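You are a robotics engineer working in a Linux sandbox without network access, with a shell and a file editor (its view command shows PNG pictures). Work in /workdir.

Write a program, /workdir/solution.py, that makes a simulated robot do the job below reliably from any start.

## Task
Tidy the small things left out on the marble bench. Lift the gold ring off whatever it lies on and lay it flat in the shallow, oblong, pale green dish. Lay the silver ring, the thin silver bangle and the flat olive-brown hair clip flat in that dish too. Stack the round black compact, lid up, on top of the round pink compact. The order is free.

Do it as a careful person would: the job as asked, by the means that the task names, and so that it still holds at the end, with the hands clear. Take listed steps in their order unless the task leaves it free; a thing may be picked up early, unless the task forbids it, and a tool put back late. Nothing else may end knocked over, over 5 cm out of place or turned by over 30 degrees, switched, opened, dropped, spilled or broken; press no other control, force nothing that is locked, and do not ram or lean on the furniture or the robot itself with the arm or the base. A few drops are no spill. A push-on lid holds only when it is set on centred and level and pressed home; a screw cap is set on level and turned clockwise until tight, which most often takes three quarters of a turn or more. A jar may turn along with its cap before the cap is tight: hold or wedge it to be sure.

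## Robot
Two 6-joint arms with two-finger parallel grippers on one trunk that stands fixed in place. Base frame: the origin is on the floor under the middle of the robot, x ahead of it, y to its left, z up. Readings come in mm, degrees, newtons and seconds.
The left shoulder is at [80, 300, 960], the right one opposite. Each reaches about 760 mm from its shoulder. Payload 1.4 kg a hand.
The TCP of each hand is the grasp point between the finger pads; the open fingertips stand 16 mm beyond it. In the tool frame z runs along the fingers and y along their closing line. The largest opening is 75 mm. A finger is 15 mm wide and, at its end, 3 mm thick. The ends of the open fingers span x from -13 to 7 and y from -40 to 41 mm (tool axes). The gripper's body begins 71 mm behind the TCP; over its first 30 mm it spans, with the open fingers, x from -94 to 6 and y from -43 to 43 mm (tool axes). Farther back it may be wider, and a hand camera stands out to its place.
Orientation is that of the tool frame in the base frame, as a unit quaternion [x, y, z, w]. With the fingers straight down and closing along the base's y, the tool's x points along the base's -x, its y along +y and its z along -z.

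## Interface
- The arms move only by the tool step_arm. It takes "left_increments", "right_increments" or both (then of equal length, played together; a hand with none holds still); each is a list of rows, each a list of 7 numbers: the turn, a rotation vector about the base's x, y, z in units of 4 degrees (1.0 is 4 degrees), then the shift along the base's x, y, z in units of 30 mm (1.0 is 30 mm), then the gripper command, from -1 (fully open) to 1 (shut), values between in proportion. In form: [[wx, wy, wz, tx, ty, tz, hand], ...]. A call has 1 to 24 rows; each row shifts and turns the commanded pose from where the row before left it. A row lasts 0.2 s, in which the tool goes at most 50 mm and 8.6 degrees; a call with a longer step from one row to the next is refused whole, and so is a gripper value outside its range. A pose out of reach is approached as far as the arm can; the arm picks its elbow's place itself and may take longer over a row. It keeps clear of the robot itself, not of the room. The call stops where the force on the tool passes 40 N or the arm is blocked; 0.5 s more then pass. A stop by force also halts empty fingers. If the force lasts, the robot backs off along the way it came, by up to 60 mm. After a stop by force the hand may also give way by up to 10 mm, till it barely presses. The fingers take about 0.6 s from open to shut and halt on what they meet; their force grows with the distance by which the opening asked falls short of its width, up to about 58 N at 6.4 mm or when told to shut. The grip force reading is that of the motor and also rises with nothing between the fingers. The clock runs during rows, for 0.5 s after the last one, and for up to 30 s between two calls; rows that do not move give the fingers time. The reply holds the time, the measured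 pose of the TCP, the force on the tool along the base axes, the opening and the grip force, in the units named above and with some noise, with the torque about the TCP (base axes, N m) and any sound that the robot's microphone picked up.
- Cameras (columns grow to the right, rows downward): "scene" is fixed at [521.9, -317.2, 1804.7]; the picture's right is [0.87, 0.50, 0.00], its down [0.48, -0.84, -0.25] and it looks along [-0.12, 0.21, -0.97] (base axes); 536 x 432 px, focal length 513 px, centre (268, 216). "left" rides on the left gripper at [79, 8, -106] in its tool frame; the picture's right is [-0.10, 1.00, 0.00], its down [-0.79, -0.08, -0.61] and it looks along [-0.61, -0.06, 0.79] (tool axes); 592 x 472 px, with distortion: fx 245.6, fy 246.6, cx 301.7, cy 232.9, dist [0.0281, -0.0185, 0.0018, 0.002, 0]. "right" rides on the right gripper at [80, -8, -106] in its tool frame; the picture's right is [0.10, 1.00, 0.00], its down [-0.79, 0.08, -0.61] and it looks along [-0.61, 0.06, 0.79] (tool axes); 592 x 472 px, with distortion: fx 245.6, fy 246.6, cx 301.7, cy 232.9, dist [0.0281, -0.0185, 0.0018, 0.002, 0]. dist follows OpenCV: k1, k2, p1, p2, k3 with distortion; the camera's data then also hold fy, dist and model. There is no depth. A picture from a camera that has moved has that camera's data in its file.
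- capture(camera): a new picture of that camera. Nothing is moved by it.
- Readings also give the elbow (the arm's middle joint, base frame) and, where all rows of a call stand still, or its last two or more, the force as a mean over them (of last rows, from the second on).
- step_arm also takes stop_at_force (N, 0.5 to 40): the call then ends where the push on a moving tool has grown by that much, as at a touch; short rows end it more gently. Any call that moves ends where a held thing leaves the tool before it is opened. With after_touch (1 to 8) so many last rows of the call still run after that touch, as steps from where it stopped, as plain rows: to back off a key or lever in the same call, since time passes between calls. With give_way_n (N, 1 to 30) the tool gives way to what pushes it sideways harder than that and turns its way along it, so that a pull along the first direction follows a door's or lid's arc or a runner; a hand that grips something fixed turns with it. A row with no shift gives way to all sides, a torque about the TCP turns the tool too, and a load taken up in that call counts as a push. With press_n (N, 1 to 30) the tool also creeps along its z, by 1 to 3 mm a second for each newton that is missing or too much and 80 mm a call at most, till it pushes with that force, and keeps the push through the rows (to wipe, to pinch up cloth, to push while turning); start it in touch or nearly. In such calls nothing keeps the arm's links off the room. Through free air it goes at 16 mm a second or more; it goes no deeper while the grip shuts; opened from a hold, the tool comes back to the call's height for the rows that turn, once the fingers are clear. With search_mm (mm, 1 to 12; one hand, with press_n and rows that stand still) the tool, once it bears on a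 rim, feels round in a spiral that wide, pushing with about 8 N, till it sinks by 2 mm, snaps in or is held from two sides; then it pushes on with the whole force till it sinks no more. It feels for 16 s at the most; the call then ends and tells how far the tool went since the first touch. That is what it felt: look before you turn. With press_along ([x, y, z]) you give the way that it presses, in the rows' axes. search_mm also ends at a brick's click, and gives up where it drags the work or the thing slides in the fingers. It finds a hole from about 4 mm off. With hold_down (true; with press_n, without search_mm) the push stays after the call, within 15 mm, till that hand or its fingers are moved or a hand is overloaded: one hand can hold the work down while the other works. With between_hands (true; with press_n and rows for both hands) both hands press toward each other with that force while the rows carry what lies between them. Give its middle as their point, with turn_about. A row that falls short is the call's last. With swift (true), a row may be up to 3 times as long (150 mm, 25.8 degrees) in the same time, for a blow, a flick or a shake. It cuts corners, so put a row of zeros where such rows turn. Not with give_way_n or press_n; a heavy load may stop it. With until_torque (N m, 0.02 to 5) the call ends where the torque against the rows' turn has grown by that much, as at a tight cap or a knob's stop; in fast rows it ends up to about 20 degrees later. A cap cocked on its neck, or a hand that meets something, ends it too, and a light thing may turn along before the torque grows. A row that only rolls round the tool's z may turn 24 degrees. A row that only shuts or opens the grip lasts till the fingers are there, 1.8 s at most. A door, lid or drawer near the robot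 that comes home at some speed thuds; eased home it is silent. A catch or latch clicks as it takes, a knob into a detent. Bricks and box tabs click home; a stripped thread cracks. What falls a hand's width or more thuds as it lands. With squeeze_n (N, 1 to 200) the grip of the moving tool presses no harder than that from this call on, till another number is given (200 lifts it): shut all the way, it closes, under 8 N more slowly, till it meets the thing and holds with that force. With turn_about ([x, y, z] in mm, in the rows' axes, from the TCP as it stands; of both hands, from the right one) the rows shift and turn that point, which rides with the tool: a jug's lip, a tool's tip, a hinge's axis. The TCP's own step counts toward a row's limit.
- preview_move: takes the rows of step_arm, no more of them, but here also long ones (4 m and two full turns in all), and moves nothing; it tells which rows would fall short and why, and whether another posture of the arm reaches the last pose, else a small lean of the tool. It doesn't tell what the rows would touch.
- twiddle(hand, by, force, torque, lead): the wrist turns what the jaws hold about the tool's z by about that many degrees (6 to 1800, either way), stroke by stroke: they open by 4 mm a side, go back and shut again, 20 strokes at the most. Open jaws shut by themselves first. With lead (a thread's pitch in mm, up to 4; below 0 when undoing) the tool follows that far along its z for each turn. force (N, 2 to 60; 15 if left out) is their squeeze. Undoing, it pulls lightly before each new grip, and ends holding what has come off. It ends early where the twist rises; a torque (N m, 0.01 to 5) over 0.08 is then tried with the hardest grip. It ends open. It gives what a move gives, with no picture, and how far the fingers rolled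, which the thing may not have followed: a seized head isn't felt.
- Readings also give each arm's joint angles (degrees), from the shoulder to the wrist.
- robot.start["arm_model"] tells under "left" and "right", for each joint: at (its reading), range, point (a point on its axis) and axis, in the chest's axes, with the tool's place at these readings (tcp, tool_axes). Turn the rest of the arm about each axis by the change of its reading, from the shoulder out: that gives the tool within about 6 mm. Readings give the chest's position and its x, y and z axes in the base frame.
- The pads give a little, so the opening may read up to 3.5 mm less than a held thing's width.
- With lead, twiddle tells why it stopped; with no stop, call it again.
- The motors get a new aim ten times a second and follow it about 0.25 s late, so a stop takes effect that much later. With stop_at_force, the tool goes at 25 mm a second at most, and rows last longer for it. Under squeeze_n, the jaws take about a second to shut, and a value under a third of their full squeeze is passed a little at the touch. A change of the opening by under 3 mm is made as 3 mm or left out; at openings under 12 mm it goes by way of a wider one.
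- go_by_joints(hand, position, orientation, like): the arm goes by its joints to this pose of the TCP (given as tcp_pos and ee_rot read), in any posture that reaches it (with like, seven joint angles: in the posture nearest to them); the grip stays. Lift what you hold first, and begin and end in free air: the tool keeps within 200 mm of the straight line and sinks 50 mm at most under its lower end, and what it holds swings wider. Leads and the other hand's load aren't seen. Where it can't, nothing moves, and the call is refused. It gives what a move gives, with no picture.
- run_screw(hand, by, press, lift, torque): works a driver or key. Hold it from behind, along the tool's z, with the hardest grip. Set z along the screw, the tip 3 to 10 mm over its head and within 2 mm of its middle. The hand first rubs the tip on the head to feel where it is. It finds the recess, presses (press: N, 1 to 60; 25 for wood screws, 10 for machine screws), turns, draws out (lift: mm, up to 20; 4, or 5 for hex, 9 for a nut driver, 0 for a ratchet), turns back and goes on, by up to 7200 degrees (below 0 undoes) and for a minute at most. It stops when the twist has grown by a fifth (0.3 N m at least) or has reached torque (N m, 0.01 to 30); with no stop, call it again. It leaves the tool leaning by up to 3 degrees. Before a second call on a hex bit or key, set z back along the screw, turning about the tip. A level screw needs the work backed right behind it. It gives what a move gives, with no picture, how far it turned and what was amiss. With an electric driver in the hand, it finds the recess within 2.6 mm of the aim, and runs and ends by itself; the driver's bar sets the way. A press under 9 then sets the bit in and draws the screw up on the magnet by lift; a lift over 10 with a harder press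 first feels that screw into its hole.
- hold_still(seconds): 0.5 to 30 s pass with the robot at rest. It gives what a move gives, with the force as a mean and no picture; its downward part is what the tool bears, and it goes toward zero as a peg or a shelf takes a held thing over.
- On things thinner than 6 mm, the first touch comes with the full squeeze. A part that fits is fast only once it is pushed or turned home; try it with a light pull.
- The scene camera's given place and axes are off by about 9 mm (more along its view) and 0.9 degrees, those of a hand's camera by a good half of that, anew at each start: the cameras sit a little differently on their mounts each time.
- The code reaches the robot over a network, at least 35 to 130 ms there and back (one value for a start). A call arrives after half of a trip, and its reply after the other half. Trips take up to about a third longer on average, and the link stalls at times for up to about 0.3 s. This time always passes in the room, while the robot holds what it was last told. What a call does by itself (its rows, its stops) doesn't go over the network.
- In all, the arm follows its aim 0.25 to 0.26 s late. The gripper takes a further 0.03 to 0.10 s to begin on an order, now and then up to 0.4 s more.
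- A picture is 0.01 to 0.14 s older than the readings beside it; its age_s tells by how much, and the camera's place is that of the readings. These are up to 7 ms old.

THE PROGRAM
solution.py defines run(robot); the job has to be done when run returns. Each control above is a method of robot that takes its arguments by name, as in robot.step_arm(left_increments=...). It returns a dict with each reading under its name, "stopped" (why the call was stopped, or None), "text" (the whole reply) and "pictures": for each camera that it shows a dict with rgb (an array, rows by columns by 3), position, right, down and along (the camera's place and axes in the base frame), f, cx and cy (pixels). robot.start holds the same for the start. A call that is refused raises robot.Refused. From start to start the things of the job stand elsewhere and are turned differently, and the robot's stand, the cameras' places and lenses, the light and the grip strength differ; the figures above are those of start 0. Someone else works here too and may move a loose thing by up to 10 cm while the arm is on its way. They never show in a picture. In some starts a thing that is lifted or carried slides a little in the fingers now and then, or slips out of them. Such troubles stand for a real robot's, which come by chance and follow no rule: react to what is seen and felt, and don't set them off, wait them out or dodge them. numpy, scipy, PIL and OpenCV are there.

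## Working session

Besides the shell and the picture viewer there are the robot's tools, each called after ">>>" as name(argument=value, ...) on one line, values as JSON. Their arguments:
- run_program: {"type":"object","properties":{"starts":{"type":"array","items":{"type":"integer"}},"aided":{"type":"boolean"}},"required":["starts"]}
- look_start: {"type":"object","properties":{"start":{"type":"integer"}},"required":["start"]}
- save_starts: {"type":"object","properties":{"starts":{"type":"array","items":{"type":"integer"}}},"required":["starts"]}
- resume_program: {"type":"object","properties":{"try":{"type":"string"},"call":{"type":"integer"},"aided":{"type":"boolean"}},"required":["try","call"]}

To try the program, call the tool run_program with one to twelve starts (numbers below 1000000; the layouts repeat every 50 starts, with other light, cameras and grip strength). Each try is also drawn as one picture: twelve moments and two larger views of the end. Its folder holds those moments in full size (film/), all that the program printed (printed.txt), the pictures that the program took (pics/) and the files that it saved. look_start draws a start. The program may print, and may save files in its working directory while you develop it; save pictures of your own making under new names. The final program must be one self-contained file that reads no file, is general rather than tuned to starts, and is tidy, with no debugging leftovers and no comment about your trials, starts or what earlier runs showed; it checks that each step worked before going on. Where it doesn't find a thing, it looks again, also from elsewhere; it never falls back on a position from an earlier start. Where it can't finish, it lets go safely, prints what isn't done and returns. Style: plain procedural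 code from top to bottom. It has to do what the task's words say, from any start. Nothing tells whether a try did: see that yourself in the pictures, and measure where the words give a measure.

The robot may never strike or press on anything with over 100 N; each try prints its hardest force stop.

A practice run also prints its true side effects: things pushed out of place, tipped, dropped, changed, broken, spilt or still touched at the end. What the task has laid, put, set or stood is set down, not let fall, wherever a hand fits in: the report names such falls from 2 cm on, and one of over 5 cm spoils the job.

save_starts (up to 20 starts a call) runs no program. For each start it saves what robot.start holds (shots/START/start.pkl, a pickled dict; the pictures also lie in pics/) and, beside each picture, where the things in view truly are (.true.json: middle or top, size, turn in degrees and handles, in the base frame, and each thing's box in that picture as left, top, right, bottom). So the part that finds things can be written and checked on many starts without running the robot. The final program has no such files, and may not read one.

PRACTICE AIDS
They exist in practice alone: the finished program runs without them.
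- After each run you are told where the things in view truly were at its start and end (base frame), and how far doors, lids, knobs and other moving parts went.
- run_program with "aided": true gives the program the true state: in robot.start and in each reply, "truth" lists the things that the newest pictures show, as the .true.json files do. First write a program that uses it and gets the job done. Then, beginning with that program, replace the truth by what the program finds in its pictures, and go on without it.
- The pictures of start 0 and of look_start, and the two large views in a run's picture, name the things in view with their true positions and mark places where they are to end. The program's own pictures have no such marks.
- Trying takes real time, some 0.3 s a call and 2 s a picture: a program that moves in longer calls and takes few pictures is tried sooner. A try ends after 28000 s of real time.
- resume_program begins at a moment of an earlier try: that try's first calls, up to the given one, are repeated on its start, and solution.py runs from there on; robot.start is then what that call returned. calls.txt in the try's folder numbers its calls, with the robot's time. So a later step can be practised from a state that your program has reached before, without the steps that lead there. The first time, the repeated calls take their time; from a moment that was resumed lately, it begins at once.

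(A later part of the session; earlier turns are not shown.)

View /workdir/runs/030_start26/film.png

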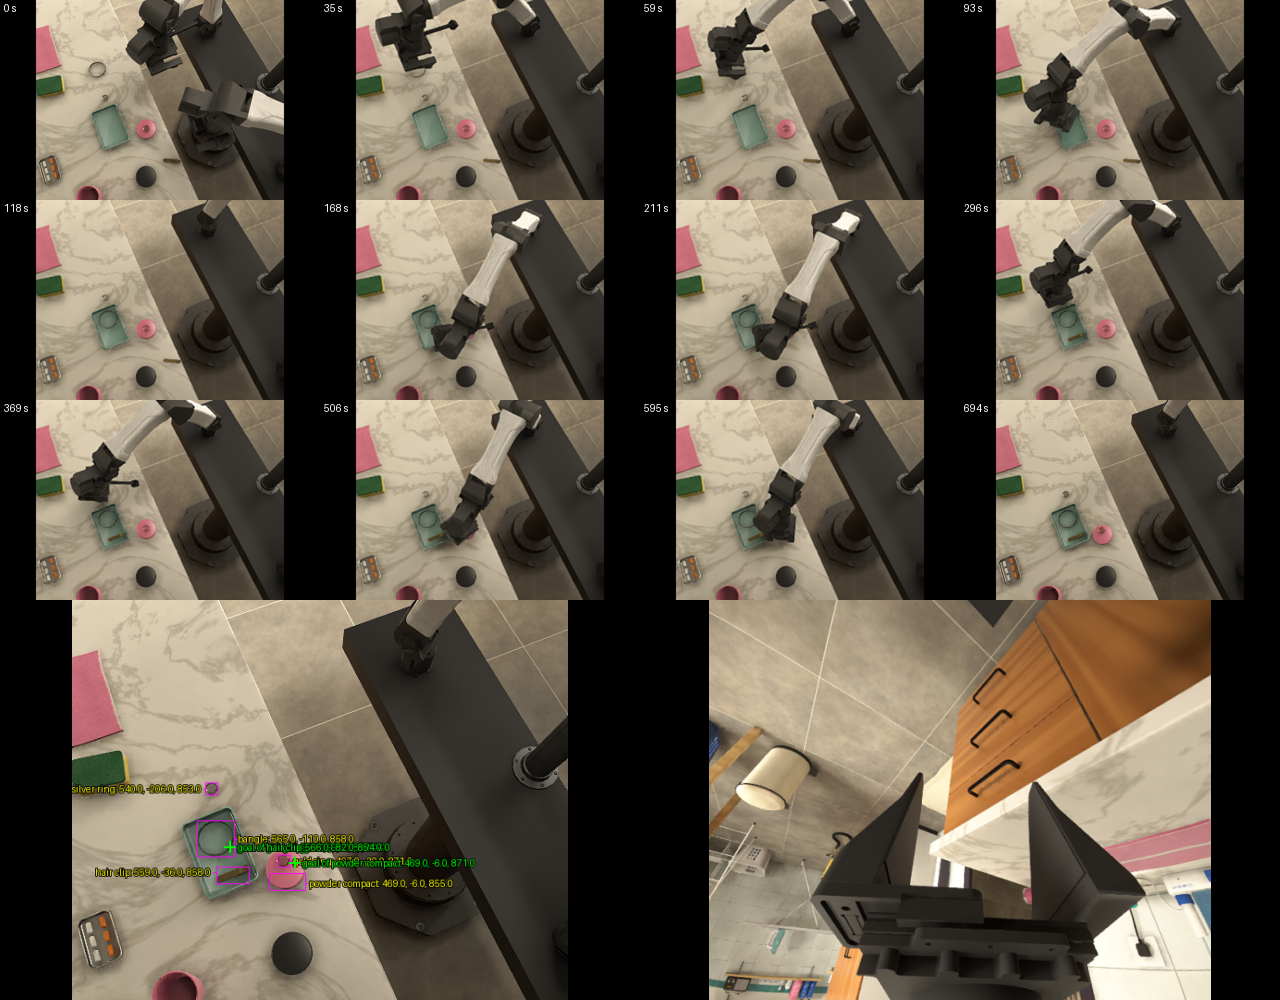

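```bash
cd /workdir && sed -n 1,66p dev/core.py && sed -n 180,570p dev/core.py
```

```text
"""Tidy the marble bench: the rings, the bangle and the hair clip go into the green dish,
and the black compact goes onto the pink one.

The scene camera gives a map of the bench top. Each hand picture is matched to the marble's
veins on that map, which tells where the hand really is. All places are in the map's frame.
Lengths are in mm and angles in radians, unless a name or a comment says otherwise.
A thing's pose is the middle of its foot (x, y, z), its yaw, how steeply it rises along x and y,
and its roll, which is a quarter turn for a clip that stands on its edge.
"""
from types import SimpleNamespace

import cv2
import numpy as np
from scipy.spatial.transform import Rotation

BENCH = 850.0           # height of the bench top
CELL = 1.5              # size of a map cell
FULL_OPENING = 75.0
CARRY = 34.0            # height over the bench at which things are carried
TRAVEL = 70.0           # height at which an empty hand travels
DISH_FLOOR = 4.0        # height of the dish's floor
DISH_ROOM = (65.0, 40.0)    # half sizes of the flat part of that floor
UP = np.array([0.0, 0.0, 1.0])
SIDES = {"left": 1, "right": -1}
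JOBS = ("bangle", "clip", "silver", "gold", "black")

# half: half length and width; corner: corner radius; tall: height (at each end, for the clip);
# side: corners of its side's profile, as inset and share of the height; wall: thickness, if it is hollow;
# mix: weights of lightness, redness and yellowness that make the thing stand out, by contrast.
COMPACT = dict(half=(35, 35), corner=35, tall=(18, 18), side=((1.3, 0), (0.5, 0.9), (2.8, 1)))
BAND = ((1.2, 0), (0.6, 0.45), (1.9, 1))
THINGS = {
    "dish": dict(label="green dish", half=(75, 50), corner=10, tall=(16, 16), side=((4, 0), (0.7, 0.5), (2, 1)),
                 wall=5, mix=(0, -1, 0), contrast=0.08),
    "pink": dict(COMPACT, label="pink compact", mix=(0, 1, 0), contrast=0.2),
    "black": dict(COMPACT, label="black compact", mix=(-1, 0, 0), contrast=0.5, squeeze=22),
    "clip": dict(label="hair clip", half=(30, 6.2), corner=3, tall=(2.5, 12.5), side=((0.8, 0), (0, 0.3), (2, 1)),
                 mix=(-0.35, 0, 1), contrast=0.22, squeeze=18),
    "bangle": dict(label="bangle", half=(33, 33), corner=33, tall=(9, 9), side=((-0.6, 0), (0.3, 0.5), (1.3, 1)),
                   wall=2.2, mix=(-1, 0, 0), contrast=0.12, squeeze=14),
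    "gold": dict(label="gold ring", half=(11, 11), corner=11, tall=(6, 6), side=BAND,
                 mix=(-0.6, 0, 0.8), contrast=0.22, squeeze=18),
    "silver": dict(label="silver ring", half=(11.5, 11.5), corner=11.5, tall=(7, 7), side=BAND,
                   mix=(-1, 0, 0), contrast=0.22, squeeze=18),
}

# The clip's base, jaw, lever and hinge, each by four sections: place along it, height, half width, thickness.
CLIP_PARTS = (((-29.5, 0, 3, 1.9), (-26.5, 0, 6, 1.9), (26.5, 0, 6, 1.9), (29.5, 0, 3, 1.9)),
              ((-26.6, 0.6, 4.2, 2.6), (14.3, 5.8, 4.2, 2.6)) * 2,
              ((14.3, 5.8, 4.5, 2.6), (28.8, 11.2, 4.5, 2.6)) * 2,
              ((9.7, 0.5, 6, 8), (18.9, 0.5, 6, 8)) * 2)
CLIP_CORNERS = np.array([[(along, side * half, low + up - 4) for along, low, half, thick in part
                          for side in (-1, 1) for up in (0, thick)] for part in CLIP_PARTS])

# How far friction keeps each joint behind its aim, and the turn over which that builds up.
PLAY = np.radians([0.12, 0.6, 0.3, 0.2, 0.1, 0.1])
PLAY_ONSET = np.radians(0.12)

# Bends of the elbow, and how far it may turn in a row at each without shaking the hand (degrees).
ELBOW_PACE = ((20, 34, 46, 64), (1.0, 1.5, 3.5, 12.0))

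# Sections of a finger: distance behind its tip along the tool's z, width, thickness.
FINGER = ((0, 10, 2.5), (13, 18, 5), (27, 28, 8.5), (68, 78, 40))


# ---------------------------------------------------------------- geometry


def finger_section(back, opening, side):
    """Corners of a finger's section, in the tool's axes from the middle between the tips."""
    wide, thick = (np.interp(back, *np.array(FINGER).T[[0, k]]) for k in (1, 2))
    return [(x, side * (opening / 2 + y), -back) for x in (0, -wide) for y in (0, thick)]


# ---------------------------------------------------------------- the arms

def describe_arm(start, hand):
    model, chest = start["arm_model"][hand], np.array(start["chest position"])
    point, roll = np.array(model["point"]) + chest, np.array(model["axis"][6])
    wrist = point[6] + roll * dot(point[5] - point[6], roll)
    tcp, axes = np.array(model["tcp"]) + chest, np.array(model["tool_axes"]).T
    read_tcp, read_axes = read_pose(start, hand)
    camera = view_of(start["pictures"][hand])
    arm = SimpleNamespace(
        name=hand, base=np.array([*point[0, :2], point[1, 2]]), offset=length(point[1, :2] - point[0, :2]),
        upper=length(point[3] - point[1]), fore=length(point[4] - point[3]), neck=length(wrist - point[4]),
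        wrist=(wrist - tcp) @ axes, camera_place=(camera.place - read_tcp) @ read_axes,
        camera_axes=read_axes.T @ camera.axes, aim=read_tcp, lead=np.zeros(6), opening=FULL_OPENING,
        sightings=[], errors=np.zeros(len(ERROR_SIZES)), parked=False, calibrated=False)
    arm.tips = np.array([5.0, 0.0, 16.0]) - arm.camera_place
    arm.flex_limit = posture(arm, tcp, axes).angles[3] + np.radians(model["range"][4][1] - model["at"][4])
    return arm


def read_pose(readings, hand):
    return np.array(readings[hand + "_tcp_pos"]), Rotation.from_quat(readings[hand + "_ee_rot"]).as_matrix()


def posture(arm, tcp, axes):
    """The joints' angles, axes and places and the reach to spare, for poses of the tool."""
    wrist, along = tcp + axes @ arm.wrist, axes[..., 2]
    out = unit((wrist - arm.base) * [1, 1, 0])
    side = np.cross(UP, out)
    neck = unit(along - side * dot(along, side)[..., None])
    shoulder, knuckle, across = arm.base + out * arm.offset, wrist - neck * arm.neck, np.cross(neck, side)
    spare = arm.upper + arm.fore - length(knuckle - shoulder)
    span = arm.upper + arm.fore - np.maximum(spare, 6)
    bend = np.arccos(np.clip((span ** 2 - arm.upper ** 2 - arm.fore ** 2) / (2 * arm.upper * arm.fore), -1, 1))
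    rise = (np.arctan2((knuckle - shoulder)[..., 2], dot(knuckle - shoulder, out))
            + np.arctan2(arm.fore * np.sin(bend), arm.upper + arm.fore * np.cos(bend)))
    elbow = shoulder + arm.upper * (out * np.cos(rise)[..., None] + UP * np.sin(rise)[..., None])
    angles = [np.arctan2(out[..., 1], out[..., 0]), rise, bend,
              rise - bend - np.arctan2(neck[..., 2], dot(neck, out)), np.arcsin(dot(along, side)),
              np.arctan2(dot(axes[..., 1], across), -dot(axes[..., 0], across))]
    return SimpleNamespace(
        angles=np.stack(angles, -1), spare=spare, out=out,
        joints=[(UP + 0 * out, arm.base), (side, shoulder), (side, elbow), (side, knuckle),
                (across, wrist), (along, wrist)],
        levers=[dot(wrist - shoulder, out) / 400, dot(wrist - elbow, out) / 250])


def poses_at(arm, angles):
    """The tool's places and axes at rows of joint angles."""
    swing, rise, bend, flex, yaw, roll = angles.T[..., None]
    out = level(swing[:, 0])
    side = np.cross(UP, out)
    upper, fore, neck = (out * np.cos(slope) + UP * np.sin(slope) for slope in (rise, rise - bend, rise - bend - flex))
    wrist = arm.base + arm.offset * out + arm.upper * upper + arm.fore * fore + arm.neck * neck
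    along, across = neck * np.cos(yaw) + side * np.sin(yaw), np.cross(neck, side)
    closing = np.cross(across, along) * np.cos(roll) + across * np.sin(roll)
    axes = np.stack([np.cross(closing, along), closing, along], -1)
    return wrist - axes @ arm.wrist, axes


def strain(arm, tcp, axes):
    """A cost for poses near the end of the arm's reach; infinite beyond it."""
    pose = posture(arm, tcp, axes)
    usable = (pose.spare > 8) & (pose.angles[..., 3] < arm.flex_limit - 0.05) & (np.abs(pose.angles[..., 5]) < 1.9)
    return np.where(usable, np.interp(pose.spare, (8, 13, 20, 30, 50), (24, 13, 6, 2, 0)), np.inf)


# Expected sizes of what sets the true hand apart from its readings: six joint offsets, two sags,
# the camera mount's shift and turn, and the map's shift, turn and scale.
ERROR_SIZES = np.array([0.035] * 6 + [0.012] * 2 + [6.0] * 3 + [0.01] * 3 + [20.0, 20.0, 0.017, 0.013])


def error_effects(arm, tcp, axes):
    """The shift and turn of the hand camera for a unit of each of those errors."""
    camera, pose = tcp + axes @ arm.camera_place, posture(arm, tcp, axes)
    none, from_middle = 0 * camera, camera - [500, 0, BENCH]
    effects = [(np.cross(axis, camera - point), axis) for axis, point in pose.joints]
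    effects += [tuple(part * lever[..., None] for part in effects[k + 1]) for k, lever in enumerate(pose.levers)]
    effects += [(axes[..., k], none) for k in range(3)] + [(none, axes[..., k]) for k in range(3)]
    effects += [(none + [1, 0, 0], none), (none + [0, 1, 0], none),
                (np.cross(UP, from_middle), none + UP), (from_middle, none)]
    return np.stack([np.concatenate(effect, -1) for effect in effects], -1)


def spread(shift, degrees):
    return np.diag([shift ** 2] * 3 + [np.radians(degrees) ** 2] * 3)


def fit_errors(arm, tcp, axes):
    """Fit the arm's errors to its sightings, trusting those near this pose most; give the covariance."""
    normal, weighted = np.diag(ERROR_SIZES ** -2.0), np.zeros(len(ERROR_SIZES))
    for seen in arm.sightings:
        away = length(seen.tcp - tcp) / 100 + length(turn_of(seen.axes @ axes.T)) / 0.5
        weight = seen.effects.T @ np.linalg.inv(seen.covariance + spread(0.3 + away, 0.1 + 0.2 * away))
        normal, weighted = normal + weight @ seen.effects, weighted + weight @ seen.error
    covariance = np.linalg.inv(normal)
    arm.errors = covariance @ weighted
    return covariance


def as_true(arm, tcp, axes):
    """Where the middle between the fingertips really is, and the true axes, at these readings."""
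    error = error_effects(arm, tcp, axes) @ arm.errors
    true_axes = turn(error[..., 3:]) @ axes
    return tcp + axes @ arm.camera_place + error[..., :3] + true_axes @ arm.tips * (1 + arm.errors[-1]), true_axes


def as_read(arm, tips, true_axes):
    """The readings at which the fingertips really have this pose."""
    tcp, axes = tips - true_axes @ (arm.camera_place + arm.tips), true_axes
    for _ in range(3):
        got, got_axes = as_true(arm, tcp, axes)
        tcp, axes = tcp + tips - got, true_axes @ np.swapaxes(got_axes, -1, -2) @ axes
    return tcp, axes


# ---------------------------------------------------------------- pictures

def blur(image, sigma):
    return cv2.GaussianBlur(image, (0, 0), sigma, borderType=cv2.BORDER_REPLICATE)


def disc(radius):
    return cv2.getStructuringElement(cv2.MORPH_ELLIPSE, (2 * radius + 1, 2 * radius + 1))


def view_of(picture):
    """A picture as lightness, redness and yellowness (all logarithmic), with its camera."""
    u, _, v = np.linalg.svd(np.array([picture["right"], picture["down"], picture["along"]], float).T)
    rgb = np.asarray(picture["rgb"], np.float32)
    red, green, blue = cv2.split(np.log(blur(rgb, 0.6) + 4))
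    return SimpleNamespace(
        grey=rgb.mean(2), tones=np.dstack([(red + green + blue) / 3, red - green, (red + green) / 2 - blue]),
        free=np.ones(rgb.shape[:2], np.float32), place=np.array(picture["position"], float), axes=u @ v,
        focal=np.array([picture["f"], picture.get("fy", picture["f"])], float),
        centre=np.array([picture["cx"], picture["cy"]]) - 0.5,
        lens=np.array(picture.get("dist", np.zeros(5)), float), close=False)


def pixels_of(view, local):
    """Pixels of points that are given in the camera's own axes."""
    depth = np.maximum(local[..., 2], 1e-3)
    x, y = np.clip(local[..., 0] / depth, -2, 2), np.clip(local[..., 1] / depth, -2, 2)
    k1, k2, p1, p2 = view.lens[:4]
    r2 = np.minimum(x * x + y * y, 3)
    gain = 1 + r2 * (k1 + r2 * k2)
    pixels = np.stack([x * gain + 2 * p1 * x * y + p2 * (r2 + 2 * x * x),
                       y * gain + 2 * p2 * x * y + p1 * (r2 + 2 * y * y)], -1) * view.focal + view.centre
    return np.where(local[..., 2:] > 1, pixels, -1000.0)


def project(view, points):
    return pixels_of(view, (points - view.place) @ view.axes)


def sample(image, pixels):
    """The image's values at any array of pixels; zero outside it."""
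    count = pixels.size // 2
    rows = np.zeros((count // 512 + 1, 512, 2), np.float32)
    rows.reshape(-1, 2)[:count] = pixels.reshape(-1, 2)
    values = cv2.remap(image, rows, None, cv2.INTER_LINEAR)
    return values.reshape(-1, *image.shape[2:])[:count].reshape(*pixels.shape[:-1], *image.shape[2:])


def balance(view, points):
    """Make the view's tones relative to the marble, which most of these points lie on."""
    pixels = project(view, points)
    tones = sample(view.tones, pixels)[sample(view.free, pixels) > 0.99]
    tones = tones[np.hypot(tones[:, 1] - 0.03, tones[:, 2] - 0.07) < 0.22]
    if len(tones) < 30:
        tones = view.tones[view.free > 0][::23]
    view.tones = view.tones - np.median(tones[tones[:, 0] > np.percentile(tones[:, 0], 80) - 0.3], 0)


def colours(tones):
    light, red, yellow = np.moveaxis(tones, -1, 0)
    return dict(
        marble=(np.abs(red) < 0.08) & (yellow > -0.09) & (yellow < 0.17) & (light > -0.65),
        shade=(np.abs(red) < 0.12) & (yellow > -0.09) & (yellow < 0.17) & (light > -1.05),
        dish=(red < -0.08) & (red > -0.4) & (yellow < 0.03) & (light > -1.4),
        pink=(red > 0.12) & (yellow < 0.2) & (light > -1.4),
        black=(light < -0.5) & (red > -0.2) & (red < 0.3) & (yellow < 0.1),
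        clip=(yellow > 0.15) & (red > -0.2) & (red < 0.24) & (light < 0.05),
        gold=(yellow > 0.1) & (red > -0.2),
        silver=(red < 0.12) & (red > -0.33) & (yellow < 0.12) & (yellow > -0.2) & (light > -1.8))


def mask_gripper(view, arm, opening):
    hidden = np.zeros(view.grey.shape, np.uint8)
    for side in (-1, 1):
        for near, far in zip(FINGER, FINGER[1:]):
            corners = finger_section(near[0], opening, side) + finger_section(far[0], opening, side)
            pixels = pixels_of(view, (arm.tips + corners) @ arm.camera_axes)
            cv2.fillConvexPoly(hidden, cv2.convexHull(pixels.round().astype(np.int32)), 1)
    hidden[int(pixels[:, 1].min() + 0.4 * np.ptp(pixels[:, 1])):] = 1
    view.free = 1 - cv2.dilate(hidden, disc(3 if arm.calibrated else 20)).astype(np.float32)


def measure_fingertips(arm, views, opening):
    """The vector from the camera to the middle between the open fingertips, or None.
    The brightest of several pictures is taken at each pixel, so the fingers stand out."""
    view = views[0]
    grey = np.max([blur(v.grey, 0.6) / np.percentile(v.grey[:260], 75) for v in views], 0)
    matrix = np.array([[view.focal[0], 0, view.centre[0]], [0, view.focal[1], view.centre[1]], [0, 0, 1]])
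    rows, targets = [], []
    for side in (-1, 1):
        offset = np.array([0, side * (opening / 2 + 1), 0])
        left, top = (pixels_of(view, (arm.tips + offset) @ arm.camera_axes) - [50, 55]).astype(int)
        box = cv2.resize(grey[top:top + 120, left:left + 100], None, fx=4, fy=4, interpolation=cv2.INTER_CUBIC)
        dark = box < (np.percentile(box, 4) + np.median(box[:160])) / 2
        _, labels = cv2.connectedComponents(cv2.morphologyEx(dark.astype(np.uint8), cv2.MORPH_OPEN, disc(3)))
        finger = labels == 1 + np.bincount(labels[-1], minlength=2)[1:].argmax()
        ys, xs = np.nonzero(finger)
        if len(ys) < 500 or ys.min() < 20:
            return None
        x, y = int(xs[ys < ys.min() + 6].mean()), ys.min()
        around = box[y - 16:y + 50, max(x - 24, 0):x + 24]
        edge = (np.percentile(around, 8) + np.median(around[:10])) / 2
        ys, xs = np.nonzero((cv2.dilate(finger.astype(np.uint8), disc(5)) > 0) & (box < edge))
        y = np.sort(ys)[8]
        tip = np.array([left, top]) + (np.array([xs[ys < y + 10].mean(), y]) + 0.5) / 4 - 0.5
        ray = arm.camera_axes @ unit(np.append(cv2.undistortPoints(tip[None, None], matrix, view.lens), 1))
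        rows.append(np.eye(3) - np.outer(ray, ray))
        targets.append(-rows[-1] @ offset)
    rows, targets = np.vstack(rows), np.concatenate(targets)
    tips = np.linalg.lstsq(rows, targets, rcond=None)[0]
    return tips if length(rows @ tips - targets) < 1.3 and length(tips - arm.tips) < 25 else None


# ---------------------------------------------------------------- the map, and matching to it

def make_map(view):
    """The scene picture laid onto the bench top, with the bare marble and the bench's front edge."""
    xs, ys = np.arange(220, 950, CELL), np.arange(-620, 620, CELL)
    points = combinations(xs, ys, [BENCH]).reshape(len(xs), len(ys), 3)
    balance(view, points[(points[..., 0] > 480) & (np.abs(points[..., 1]) < 400)][::5])
    pixels = project(view, points)
    shown = cv2.erode((sample(view.free, pixels) > 0.99).astype(np.uint8), disc(2)) > 0
    tones = sample(view.tones, pixels)
    smooth = blur(tones, 1.2)
    marble = (shown & colours(smooth)["marble"] & (smooth[..., 0] > -0.45)).astype(np.uint8)
    _, labels, sizes, _ = cv2.connectedComponentsWithStats(cv2.morphologyEx(marble, cv2.MORPH_OPEN, disc(4)))
    marble = labels == 1 + sizes[1:, 4].argmax()
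    first = marble.argmax(0)
    columns = np.nonzero((first > 6) & shown[np.maximum(first - 6, 0), np.arange(len(ys))])[0]
    edge = [0.0, np.median(xs[first[columns]])]
    for band in (20, 8, 4):
        near = columns[np.abs(xs[first[columns]] - np.polyval(edge, ys[columns])) < band]
        edge = np.polyfit(ys[near], xs[first[near]], 1)
    inward = points[..., 0] - np.polyval(edge, points[..., 1])
    return SimpleNamespace(
        points=points, light=tones[..., 0].copy(), edge=edge, occupied=shown & ~marble & (inward > 8),
        bare=cv2.erode((marble & (inward > 0)).astype(np.uint8), disc(3)).astype(np.float32))


def from_edge(chart, points):
    return points[..., 0] - np.polyval(chart.edge, points[..., 1])


def on_map(chart, layer, points):
    cells = ((points[..., :2] - chart.points[0, 0, :2]) / CELL)[..., ::-1]
    return sample(layer, np.clip(cells, 0, np.array(layer.shape[::-1]) - 1)).astype(float)


def map_window(chart, view, stride):
    """The part of the map that a hand camera sees well."""
    reach = np.clip(2.2 * (view.place[2] - BENCH) + 50, 170, 360)
    middle = view.place[:2] + unit(view.axes[:2, 2]) * reach * 0.45 - chart.points[0, 0, :2]
    low = np.clip((middle - reach) / CELL, 0, np.array(chart.bare.shape) - 30).astype(int)
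    high = np.maximum((middle + reach) / CELL, low + 30).astype(int)
    part = slice(low[0], high[0], stride), slice(low[1], high[1], stride)
    return chart.points[part], blur(chart.light, 0.45 * stride - 0.35)[part], chart.bare[part]


def veins(light, mask, fine, coarse):
    """Band-passed lightness within a mask."""
    sharp, broad = (blur(light * mask, sigma) / (blur(mask, sigma) + 1e-4) for sigma in (fine, coarse))
    return np.clip(sharp - broad, -0.1, 0.1) * mask


def laid_on_map(view, place, axes, points):
    """A hand picture's lightness, its bare marble and the length of its pixels, at map points."""
    offsets = points - place
    pixels = pixels_of(view, offsets @ axes)
    coarseness = dot(offsets, offsets) / max(place[2] - BENCH, 10) / view.focal[0]
    return sample(view.light, pixels), (sample(view.bare, pixels) > 0.99).astype(np.float32), coarseness


def rough_matches(chart, view):
    """The likeliest camera poses, from a coarse search round the view's own pose."""
    points, light, bare = map_window(chart, view, 3)
    size, margin = 3 * CELL, 13
    pattern = cv2.copyMakeBorder(veins(light, bare, 3.5 / size, 14 / size), *[margin] * 4, cv2.BORDER_CONSTANT)
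    ray = unit(view.axes[:, 2] * [1, 1, 0]) * 0.9 - UP
    aim = view.place + ray * (view.place[2] - BENCH)
    angles, matches = np.radians([-6, -3, 0, 3, 6]), []
    for *spin, higher in combinations(angles, angles, angles, [-14, 0, 14]):
        turned = turn(spin) @ ray
        place, axes = aim + turned * (view.place[2] + higher - BENCH) / turned[2], turn(spin) @ view.axes
        seen, mask, coarseness = laid_on_map(view, place, axes, points)
        mask = mask * (coarseness < 7)
        seen = veins(seen, mask, 3.5 / size, 14 / size)
        energy = (cv2.matchTemplate(pattern ** 2, mask, cv2.TM_CCORR) + 0.02) * ((seen ** 2).sum() + 0.02)
        fit = cv2.matchTemplate(pattern, seen, cv2.TM_CCORR) / np.sqrt(energy)
        shift = (np.array(np.unravel_index(fit.argmax(), fit.shape)) - margin) * size
        matches.append((fit.max(), place + [*shift, 0], axes))
    return [match[1:] for match in sorted(matches, key=lambda match: -match[0])[:3]]


def fine_match(chart, view, place, axes, prior):
    """Move the camera till its picture's veins lie on the map's: correlation, pose and information."""
    for stride, fine, coarse in ((3, 5.0, 20), (2, 3.0, 12), (1, 1.7, 8)):
        points, light, bare = map_window(chart, view, stride)
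        size = stride * CELL
        for _ in range(6):
            seen, mask, coarseness = laid_on_map(view, place, axes, points)
            mask = mask * bare * (coarseness < 5 * fine)
            inner = cv2.erode(mask, disc(1)) > 0
            if inner.sum() * size ** 2 < 1500:
                return 0.0, place, axes, None
            weight = 1 / (1 + (coarseness[inner] / (1.5 * fine)) ** 2)
            a, b = veins(seen, mask, 1.15 * fine / size, coarse / size), veins(light, mask, fine / size, coarse / size)
            a, b = (v / np.float32(np.sqrt(np.average(v[inner] ** 2, weights=weight)) + 1e-6) for v in (a, b))
            gx, gy = (slope[inner] for slope in np.gradient((a + b) / 2, size))
            offsets = points[inner] - place
            normal = np.stack([gx, gy, -(gx * offsets[:, 0] + gy * offsets[:, 1]) / offsets[:, 2]], 1)
            slopes = np.hstack([normal, np.cross(offsets, normal)])
            misfit = (blur((a - b) ** 2 * mask, 2 * fine / size) / (blur(mask, 2 * fine / size) + 1e-4))[inner]
            noise = np.median(misfit) + 1e-3
            trust = weight / (1 + misfit / (3 * noise)) ** 2 * size ** 2 / (8 * np.pi * fine ** 2 * noise)
            information = slopes.T * trust @ slopes
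            moved = np.concatenate([place - view.place, turn_of(axes @ view.axes.T)])
            step = 1.3 * np.linalg.solve(information + prior, slopes.T * trust @ (a - b)[inner] - prior @ moved)
            place, axes = place + step[:3], turn(step[3:]) @ axes
            if length(step[:3]) + 100 * length(step[3:]) < 0.06 * fine:
                break
    return np.average((a * b)[inner], weights=weight), place, axes, information


def look(world, arm):
    """Take a hand picture and match it to the map, which also sharpens the fit of the arm's errors."""
    world.read.update(world.robot.hold_still(seconds=0.5))
    view = view_of(world.robot.capture(camera=arm.name)["pictures"][arm.name])
    view.close = True
    read_place, read_axes = view.place, view.axes
    axes = read_axes @ arm.camera_axes.T
    tcp = read_place - axes @ arm.camera_place
    effects = error_effects(arm, tcp, axes)
    doubt = effects @ fit_errors(arm, tcp, axes) @ effects.T + spread(1.5, 0.4)
    expected = effects @ arm.errors
    view.place, view.axes = read_place + expected[:3], turn(expected[3:]) @ read_axes
    mask_gripper(view, arm, world.read[arm.name + "_gripper_width"])
    points, _, bare = map_window(world.chart, view, 3)
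    balance(view, points[bare > 0])
    view.light = blur(view.tones[..., 0], 0.7)
    marble = colours(np.dstack([view.light, blur(view.tones[..., 1:], 1.5)]))["marble"].astype(np.uint8)
    view.bare = cv2.erode(cv2.morphologyEx(marble, cv2.MORPH_CLOSE, disc(1)), disc(4)) * view.free

    def match(starts):
        return max((fine_match(world.chart, view, *start, np.linalg.inv(doubt)) for start in starts),
                   key=lambda result: result[0])

    fit, place, true_axes, information = match([(view.place, view.axes)]) if arm.sightings else (0, 0, 0, 0)
    if fit < 0.55 and view.place[2] > BENCH + 110:
        fit, place, true_axes, information = match(rough_matches(world.chart, view))
    if fit >= 0.55:
        error = np.concatenate([place - read_place, turn_of(true_axes @ read_axes.T)])
        if (error - expected) @ np.linalg.solve(doubt, error - expected) < 30:
            covariance = np.linalg.inv(information + np.linalg.inv(spread(50, 10)))
            arm.sightings.append(SimpleNamespace(tcp=tcp, axes=axes, effects=effects, error=error,
                                                 covariance=covariance))
            fit_errors(arm, tcp, axes)
            error = effects @ arm.errors
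            view.place, view.axes = read_place + error[:3], turn(error[3:]) @ read_axes
    return view


# ---------------------------------------------------------------- finding things

def laid_before(world, name):
    """The things that this one may rest on: those that have not been moved since it was."""
    return [other for other in world.at if other != name and world.moved[other] <= world.moved[name]]
```

```bash
cd /workdir && grep -h " tips left\| tips right" runs/02[2-9]_*/trace.txt runs/030*/trace.txt | awk '{print $4,$5,$6,$7}' | tr -d '[]' | sort | awk '{printf "%s %s %s %s | ", $1,$2,$3,$4; if (NR%6==0) print ""}'; echo; ls runs/030_start26/pics | head -30
```

```text
left -1.2 -1.2 19.3 | left -1.2 2.9 14.7 | left -1.9 1.1 9.0 | left -2.0 1.1 9.1 | left 0.2 1.1 5.3 | left 0.8 -5.9 17.1 | 
left 1.3 2.0 14.6 | left 1.6 -3.2 3.5 | left 1.6 2.2 13.7 | left 10.2 -5.6 8.0 | left 10.2 -5.6 8.0 | left 10.7 -1.6 15.9 | 
left 11.4 6.6 9.1 | left 11.7 -4.7 8.7 | left 11.7 -4.7 8.7 | left 13.0 -1.8 15.7 | left 13.0 -1.8 15.7 | left 14.7 1.6 5.9 | 
left 2.1 -1.8 20.1 | left 2.4 1.3 18.0 | left 2.6 0.9 15.4 | left 2.6 0.9 15.4 | left 2.7 -0.9 17.8 | left 2.7 3.2 10.4 | 
left 2.9 1.4 11.1 | left 3.9 4.0 7.1 | left 4.0 -4.7 12.9 | left 4.1 0.9 16.3 | left 5.0 -2.8 10.9 | left 5.1 -0.4 6.5 | 
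left 5.4 -1.6 18.6 | left 5.5 -0.1 12.5 | left 5.8 -0.1 15.4 | left 6.4 2.1 4.1 | left 6.5 -1.7 8.1 | left 6.5 2.4 16.3 | 
left 6.6 -1.8 11.5 | left 6.6 3.0 19.4 | left 7.2 -0.3 18.8 | left 7.2 -3.3 10.9 | left 7.3 -3.3 10.9 | left 7.3 -7.5 19.9 | 
left 7.9 -3.4 17.0 | left 7.9 -3.4 17.0 | left 7.9 2.0 9.5 | left 8.5 -6.1 10.5 | left 8.7 3.7 6.2 | left 8.9 4.0 6.1 | 
left 8.9 4.0 6.2 | left 8.9 6.0 7.0 | left 9.2 0.4 15.8 | left 9.5 -3.1 18.4 | left 9.5 -4.1 9.5 | left None   | 
left None   | right -1.9 3.9 22.5 | right 1.1 1.2 15.3 | right 1.3 -2.8 16.2 | right 1.3 -2.8 16.2 | right 1.3 0.8 22.5 | 
right 1.3 0.8 22.5 | right 1.4 -2.6 16.0 | right 1.9 -0.1 10.3 | right 10.1 -3.3 17.2 | right 10.1 -3.4 17.3 | right 10.7 -2.3 11.6 | 
right 11.8 0.3 -0.2 | right 11.9 -0.6 7.4 | right 12.0 -1.0 9.5 | right 12.2 -2.2 11.5 | right 12.9 -5.9 10.8 | right 13.2 0.6 3.6 | 
right 13.3 0.6 3.5 | right 14.4 -3.4 13.0 | right 15.0 10.1 -1.2 | right 15.1 -0.2 5.5 | right 2.1 -4.9 17.1 | right 2.1 0.7 9.0 | 
right 2.3 1.2 20.8 | right 2.5 1.4 17.7 | right 2.9 5.3 9.8 | right 3.1 -4.4 2.0 | right 3.1 -4.4 2.0 | right 3.7 -3.3 15.6 | 
right 4.0 0.9 11.4 | right 4.3 2.0 9.9 | right 4.4 4.4 13.1 | right 4.6 3.3 20.4 | right 4.7 -0.1 17.2 | right 4.8 2.6 13.9 | 
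right 5.0 -2.4 9.8 | right 5.4 -4.3 14.4 | right 5.8 3.4 19.2 | right 5.8 6.2 13.3 | right 6.1 0.4 9.1 | right 6.1 2.2 13.6 | 
right 6.9 -3.6 8.3 | right 7.0 -0.9 15.4 | right 7.0 -0.9 15.4 | right 7.1 1.1 13.8 | right 7.2 3.4 15.1 | right 7.2 3.4 15.1 | 
right 8.3 3.6 -2.6 | right 8.6 0.6 6.3 | right 8.6 0.6 6.3 | right 9.1 0.1 10.8 | right 9.4 1.9 6.0 | right 9.7 -0.5 14.9 | 

000_left.json
000_left.png
000_right.json
000_right.png
000_scene.json
000_scene.png
004_scene.json
004_scene.png
008_left.json
008_left.png
012_left.json
012_left.png
018_right.json
018_right.png
022_right.json
022_right.png
026_right.json
026_right.png
029_right.json
029_right.png
043_right.json
043_right.png
047_right.json
047_right.png
050_right.json
050_right.png
067_right.json
067_right.png
080_right.json
080_right.png
```

```bash
cd /workdir && sed -n 950,1160p dev/core.py
```

```text
# ---------------------------------------------------------------- moving

def send(world, arm, shifts, spins, **options):
    """Play these steps of the arm's aim. False if they were cut short."""
    grip = np.full(len(shifts), 1 - 2 * arm.opening / FULL_OPENING)
    arm.parked = False
    for rows in np.array_split(np.c_[np.degrees(spins) / 4, shifts / 30, grip], 1 + (len(grip) - 1) // 24):
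        reply = world.robot.step_arm(**{arm.name + "_increments": rows.tolist()}, **options)
        world.read.update(reply)
        if reply["stopped"] or "out of reach" in reply["text"]:
            arm.aim, arm.lead = read_pose(world.read, arm.name)[0], np.zeros(6)
            return False
    arm.aim = arm.aim + shifts.sum(0)
    return True


def set_opening(world, arm, opening, **options):
    arm.opening = float(np.clip(opening, 0, FULL_OPENING))
    send(world, arm, np.zeros((1, 3)), np.zeros((1, 3)), **options)


def drive(world, arm, tcp, axes, step):
    """Bring the readings to this pose along a straight line, easing in and out. Each joint's aim
    leads it by its play, and a nearly straight elbow sets a slower pace. False if cut short."""
    start, start_axes = read_pose(world.read, arm.name)
    shift, spin = tcp - start, turn_of(axes @ start_axes.T)

    def angles_at(shares):
        return posture(arm, start + shares[:, None] * shift, turn(shares[:, None] * spin) @ start_axes).angles

    marks = np.linspace(0, 1, 61)
    bends = np.degrees(angles_at(marks)[:, 2])
    even = max(length(shift) / step, length(spin) / 0.1, 0.1) / 60
    rows = np.r_[0, np.cumsum(np.maximum(even, np.abs(np.diff(bends)) / np.interp(bends[1:], *ELBOW_PACE)))]
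    count = int(np.ceil(rows[-1]))
    eased = np.r_[0, np.cumsum(np.convolve(np.ones(count), np.ones(min(count + 1, 3))))]
    shares = np.interp(eased / eased[-1], rows / rows[-1], marks)
    angles, leads = angles_at(shares), [arm.lead]
    for change in np.diff(angles, axis=0):
        leads.append(np.clip(leads[-1] + PLAY * change / PLAY_ONSET, -PLAY, PLAY))
    aims, aim_axes = poses_at(arm, angles + leads)
    pressed = arm.aim - aims[0]
    aims -= shares[:, None] * (pressed - np.clip(pressed, -12, 12))
    arm.lead = leads[-1]
    return send(world, arm, np.diff(aims, axis=0), turn_of(aim_axes[1:] @ aim_axes[:-1].transpose(0, 2, 1)))


def hand_now(world, arm):
    return as_true(arm, *read_pose(world.read, arm.name))


def go(world, arm, tips, axes, step=3.0, spare=0.0):
    """Move the fingertips there, or short of there by what it takes to keep some reach to spare."""
    tcp, read_axes = as_read(arm, tips, axes)
    pose = posture(arm, tcp, read_axes)
    return drive(world, arm, tcp - pose.out * 1.1 * max(0.0, spare - pose.spare), read_axes, step)


def line_up(world, arm, tips, axes, tolerance):
    """Steer till the fingertips are within a tolerance along the closing line, and near otherwise."""
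    for _ in range(5):
        miss = tips - hand_now(world, arm)[0]
        if abs(dot(miss, axes[:, 1])) < tolerance and length(miss[:2]) < 3 and -7 < miss[2] < 3:
            return
        go(world, arm, tips, axes)


def touch_down(world, arm, tips, axes, beyond):
    """Lower the hand till it rests lightly on something, but at most so far beyond tips.
    Gives by how much it stays above them."""
    height, pressed = hand_now(world, arm)[0][2], 0.0
    for _ in range(14):
        above = height - tips[2]
        step = np.clip(0.55 * above, min(above + beyond, 3.5), 9)
        if above + beyond < 1 or not go(world, arm, np.array([*tips[:2], height - step]), axes):
            break
        sunk = height - hand_now(world, arm)[0][2]
        height, pressed = height - sunk, pressed + step - sunk if sunk < 0.5 * step else 0.0
        if pressed > (2.5 if above - sunk < 2.5 else 5 if above - sunk < 5 else 10):
            send(world, arm, UP[None] * min(pressed, 12), np.zeros((1, 3)))
            break
    return hand_now(world, arm)[0][2] - tips[2]


def rise(world, arm, height):
    """Lift the fingertips to a height over the bench: straight up till they are clear, then also inward."""
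    for level_height, step, spare in ((min(height, CARRY + 18), 7.0, 0.0), (height, 15.0, 30.0)):
        tips, axes = hand_now(world, arm)
        if tips[2] < BENCH + level_height - 6:
            go(world, arm, np.array([*tips[:2], BENCH + level_height]), axes, step, spare)


def park(world, arm):
    """Swing the arm out to its side, where it hides nothing from the scene camera."""
    if not arm.parked:
        rise(world, arm, 90)
        heading = SIDES[arm.name] * 1.0
        arm.opening = FULL_OPENING
        tcp = np.array([*(arm.base + 230 * level(heading))[:2], BENCH + 150])
        arm.parked = drive(world, arm, tcp, tool_axes(heading, 0.35), 28.0)


def heading_to(arm, points):
    return np.arctan2(points[..., 1] - arm.base[1], points[..., 0] - arm.base[0])


def route(world, arm, start, end, keep_off=()):
    """Points along a way between two places, bent toward the robot where other things stand close by."""
    inward = -level(heading_to(arm, (start + end) / 2))
    shares = np.linspace(0, 1, 21)
    bulges = np.arange(0, 0.3 * length(end - start) + 1, 15.0)
    bends = np.multiply.outer(bulges, 1 - np.abs(2 * shares - 1))
    ways = start + shares[:, None] * (end - start) + bends[..., None] * inward
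    costs = (np.maximum(0, 65 - on_map(world.chart, world.chart.room, ways))
             + 3 * np.maximum(0, 30 - from_edge(world.chart, ways)))
    for name in set(keep_off) & set(world.at):
        costs += 0.5 * np.maximum(0, 35 - outside(name, world.at[name], ways))
    return ways[(costs.mean(1) + 0.03 * bulges).argmin()]


def follow(world, arm, way, axes, step, spare=0.0):
    """Move the fingertips along a way, turning the hand to these axes meanwhile. False if cut short."""
    start_axes = hand_now(world, arm)[1]
    legs = [(way[-1], axes)]
    if length(way[10] - (way[0] + way[-1]) / 2) > 1 or (spare == 0 and length(way[-1] - way[0]) > 120):
        legs.insert(0, (way[10], turn(turn_of(axes @ start_axes.T) / 2) @ start_axes))
    for tips, leg_axes in legs:
        fit_errors(arm, *as_read(arm, tips, leg_axes))
        if not go(world, arm, tips, leg_axes, step, spare):
            return False
    return True


def hover(world, arm, place, heading, lean, up):
    """Bring the empty hand to a height above a place, standing back the more the higher that is."""
    for other in world.arms.values():
        if other is not arm:
            park(world, other)
    tips = place + UP * up - level(heading_to(arm, place)) * 0.35 * (up - 24)
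    rise(world, arm, TRAVEL)
    way = route(world, arm, hand_now(world, arm)[0], tips)
    follow(world, arm, np.linspace(way[0], tips, 21) if arm.parked else way, tool_axes(heading, lean), 28.0, 30.0)


def look_at(world, arm, point, up):
    """Take a hand picture of a place on the bench from a height."""
    point = np.array([*point[:2], BENCH])
    arm.opening = FULL_OPENING
    lean = np.interp(length((point - arm.base)[:2]), (480, 660), (0.3, 0.6))
    hover(world, arm, point, heading_to(arm, point), lean, up)
    return look(world, arm)


def look_over(world, point, up):
    """Take a picture of a place with the hand that is best placed for it."""
    usable = [arm for arm in world.arms.values() if arm.calibrated]
    return look_at(world, min(usable, key=lambda arm: length(point[:2] - arm.base[:2]) + 60 * arm.parked), point, up)


# ---------------------------------------------------------------- getting to know the bench

def survey(world):
    """With both arms out of the way, seek the missing things in the scene picture.
    The first such picture also makes the map."""
    for arm in world.arms.values():
        park(world, arm)
    view = view_of(world.robot.capture(camera="scene")["pictures"]["scene"])
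    if world.chart is None:
        world.chart = make_map(view)
        mark_clutter(world)
    else:
        balance(view, world.chart.points[world.chart.bare > 0][::9])
    review(world, view, missing(world))


def place_on_bench(world, inward, y):
    return np.array([np.polyval(world.chart.edge, y) + inward, y, BENCH])


def calibrate(world, arm):
    """Look at the bench from a few places, to learn where the fingertips and the camera really are."""
    views = []
    for inward, y in ((130, 270), (100, 90), (170, 180), (80, 330), (190, 40)):
        views.append(look_at(world, arm, place_on_bench(world, inward, y * SIDES[arm.name]), 130))
        if len(arm.sightings) >= 2:
            review(world, views[-1], THINGS)
            tips = measure_fingertips(arm, views, world.read[arm.name + "_gripper_width"])
            if tips is not None:
                arm.tips, arm.calibrated = tips, True
                return


def seek(world, name):
    """Look for a missing thing: round where it was last, then in the scene picture, then all over.
    A ring is taken to lie awry only once no flat one has been found."""
    if name in world.last_seen:
        view = look_over(world, world.last_seen[name], 125)
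        review(world, view, [name])
        review(world, view, {"dish", "pink"} - {name})
    if name not in world.at:
        survey(world)
    for inward, y in ((200, 90), (110, 210), (130, 400), (80, -30), (200, -110), (110, -230), (130, -400)):
        if name not in world.at:
            review(world, look_over(world, place_on_bench(world, inward, y), 145), missing(world))
    if name not in world.at and is_ring(name):
        world.awry.add(name)


# ---------------------------------------------------------------- planning

def ahead_of_tips(lean):
```

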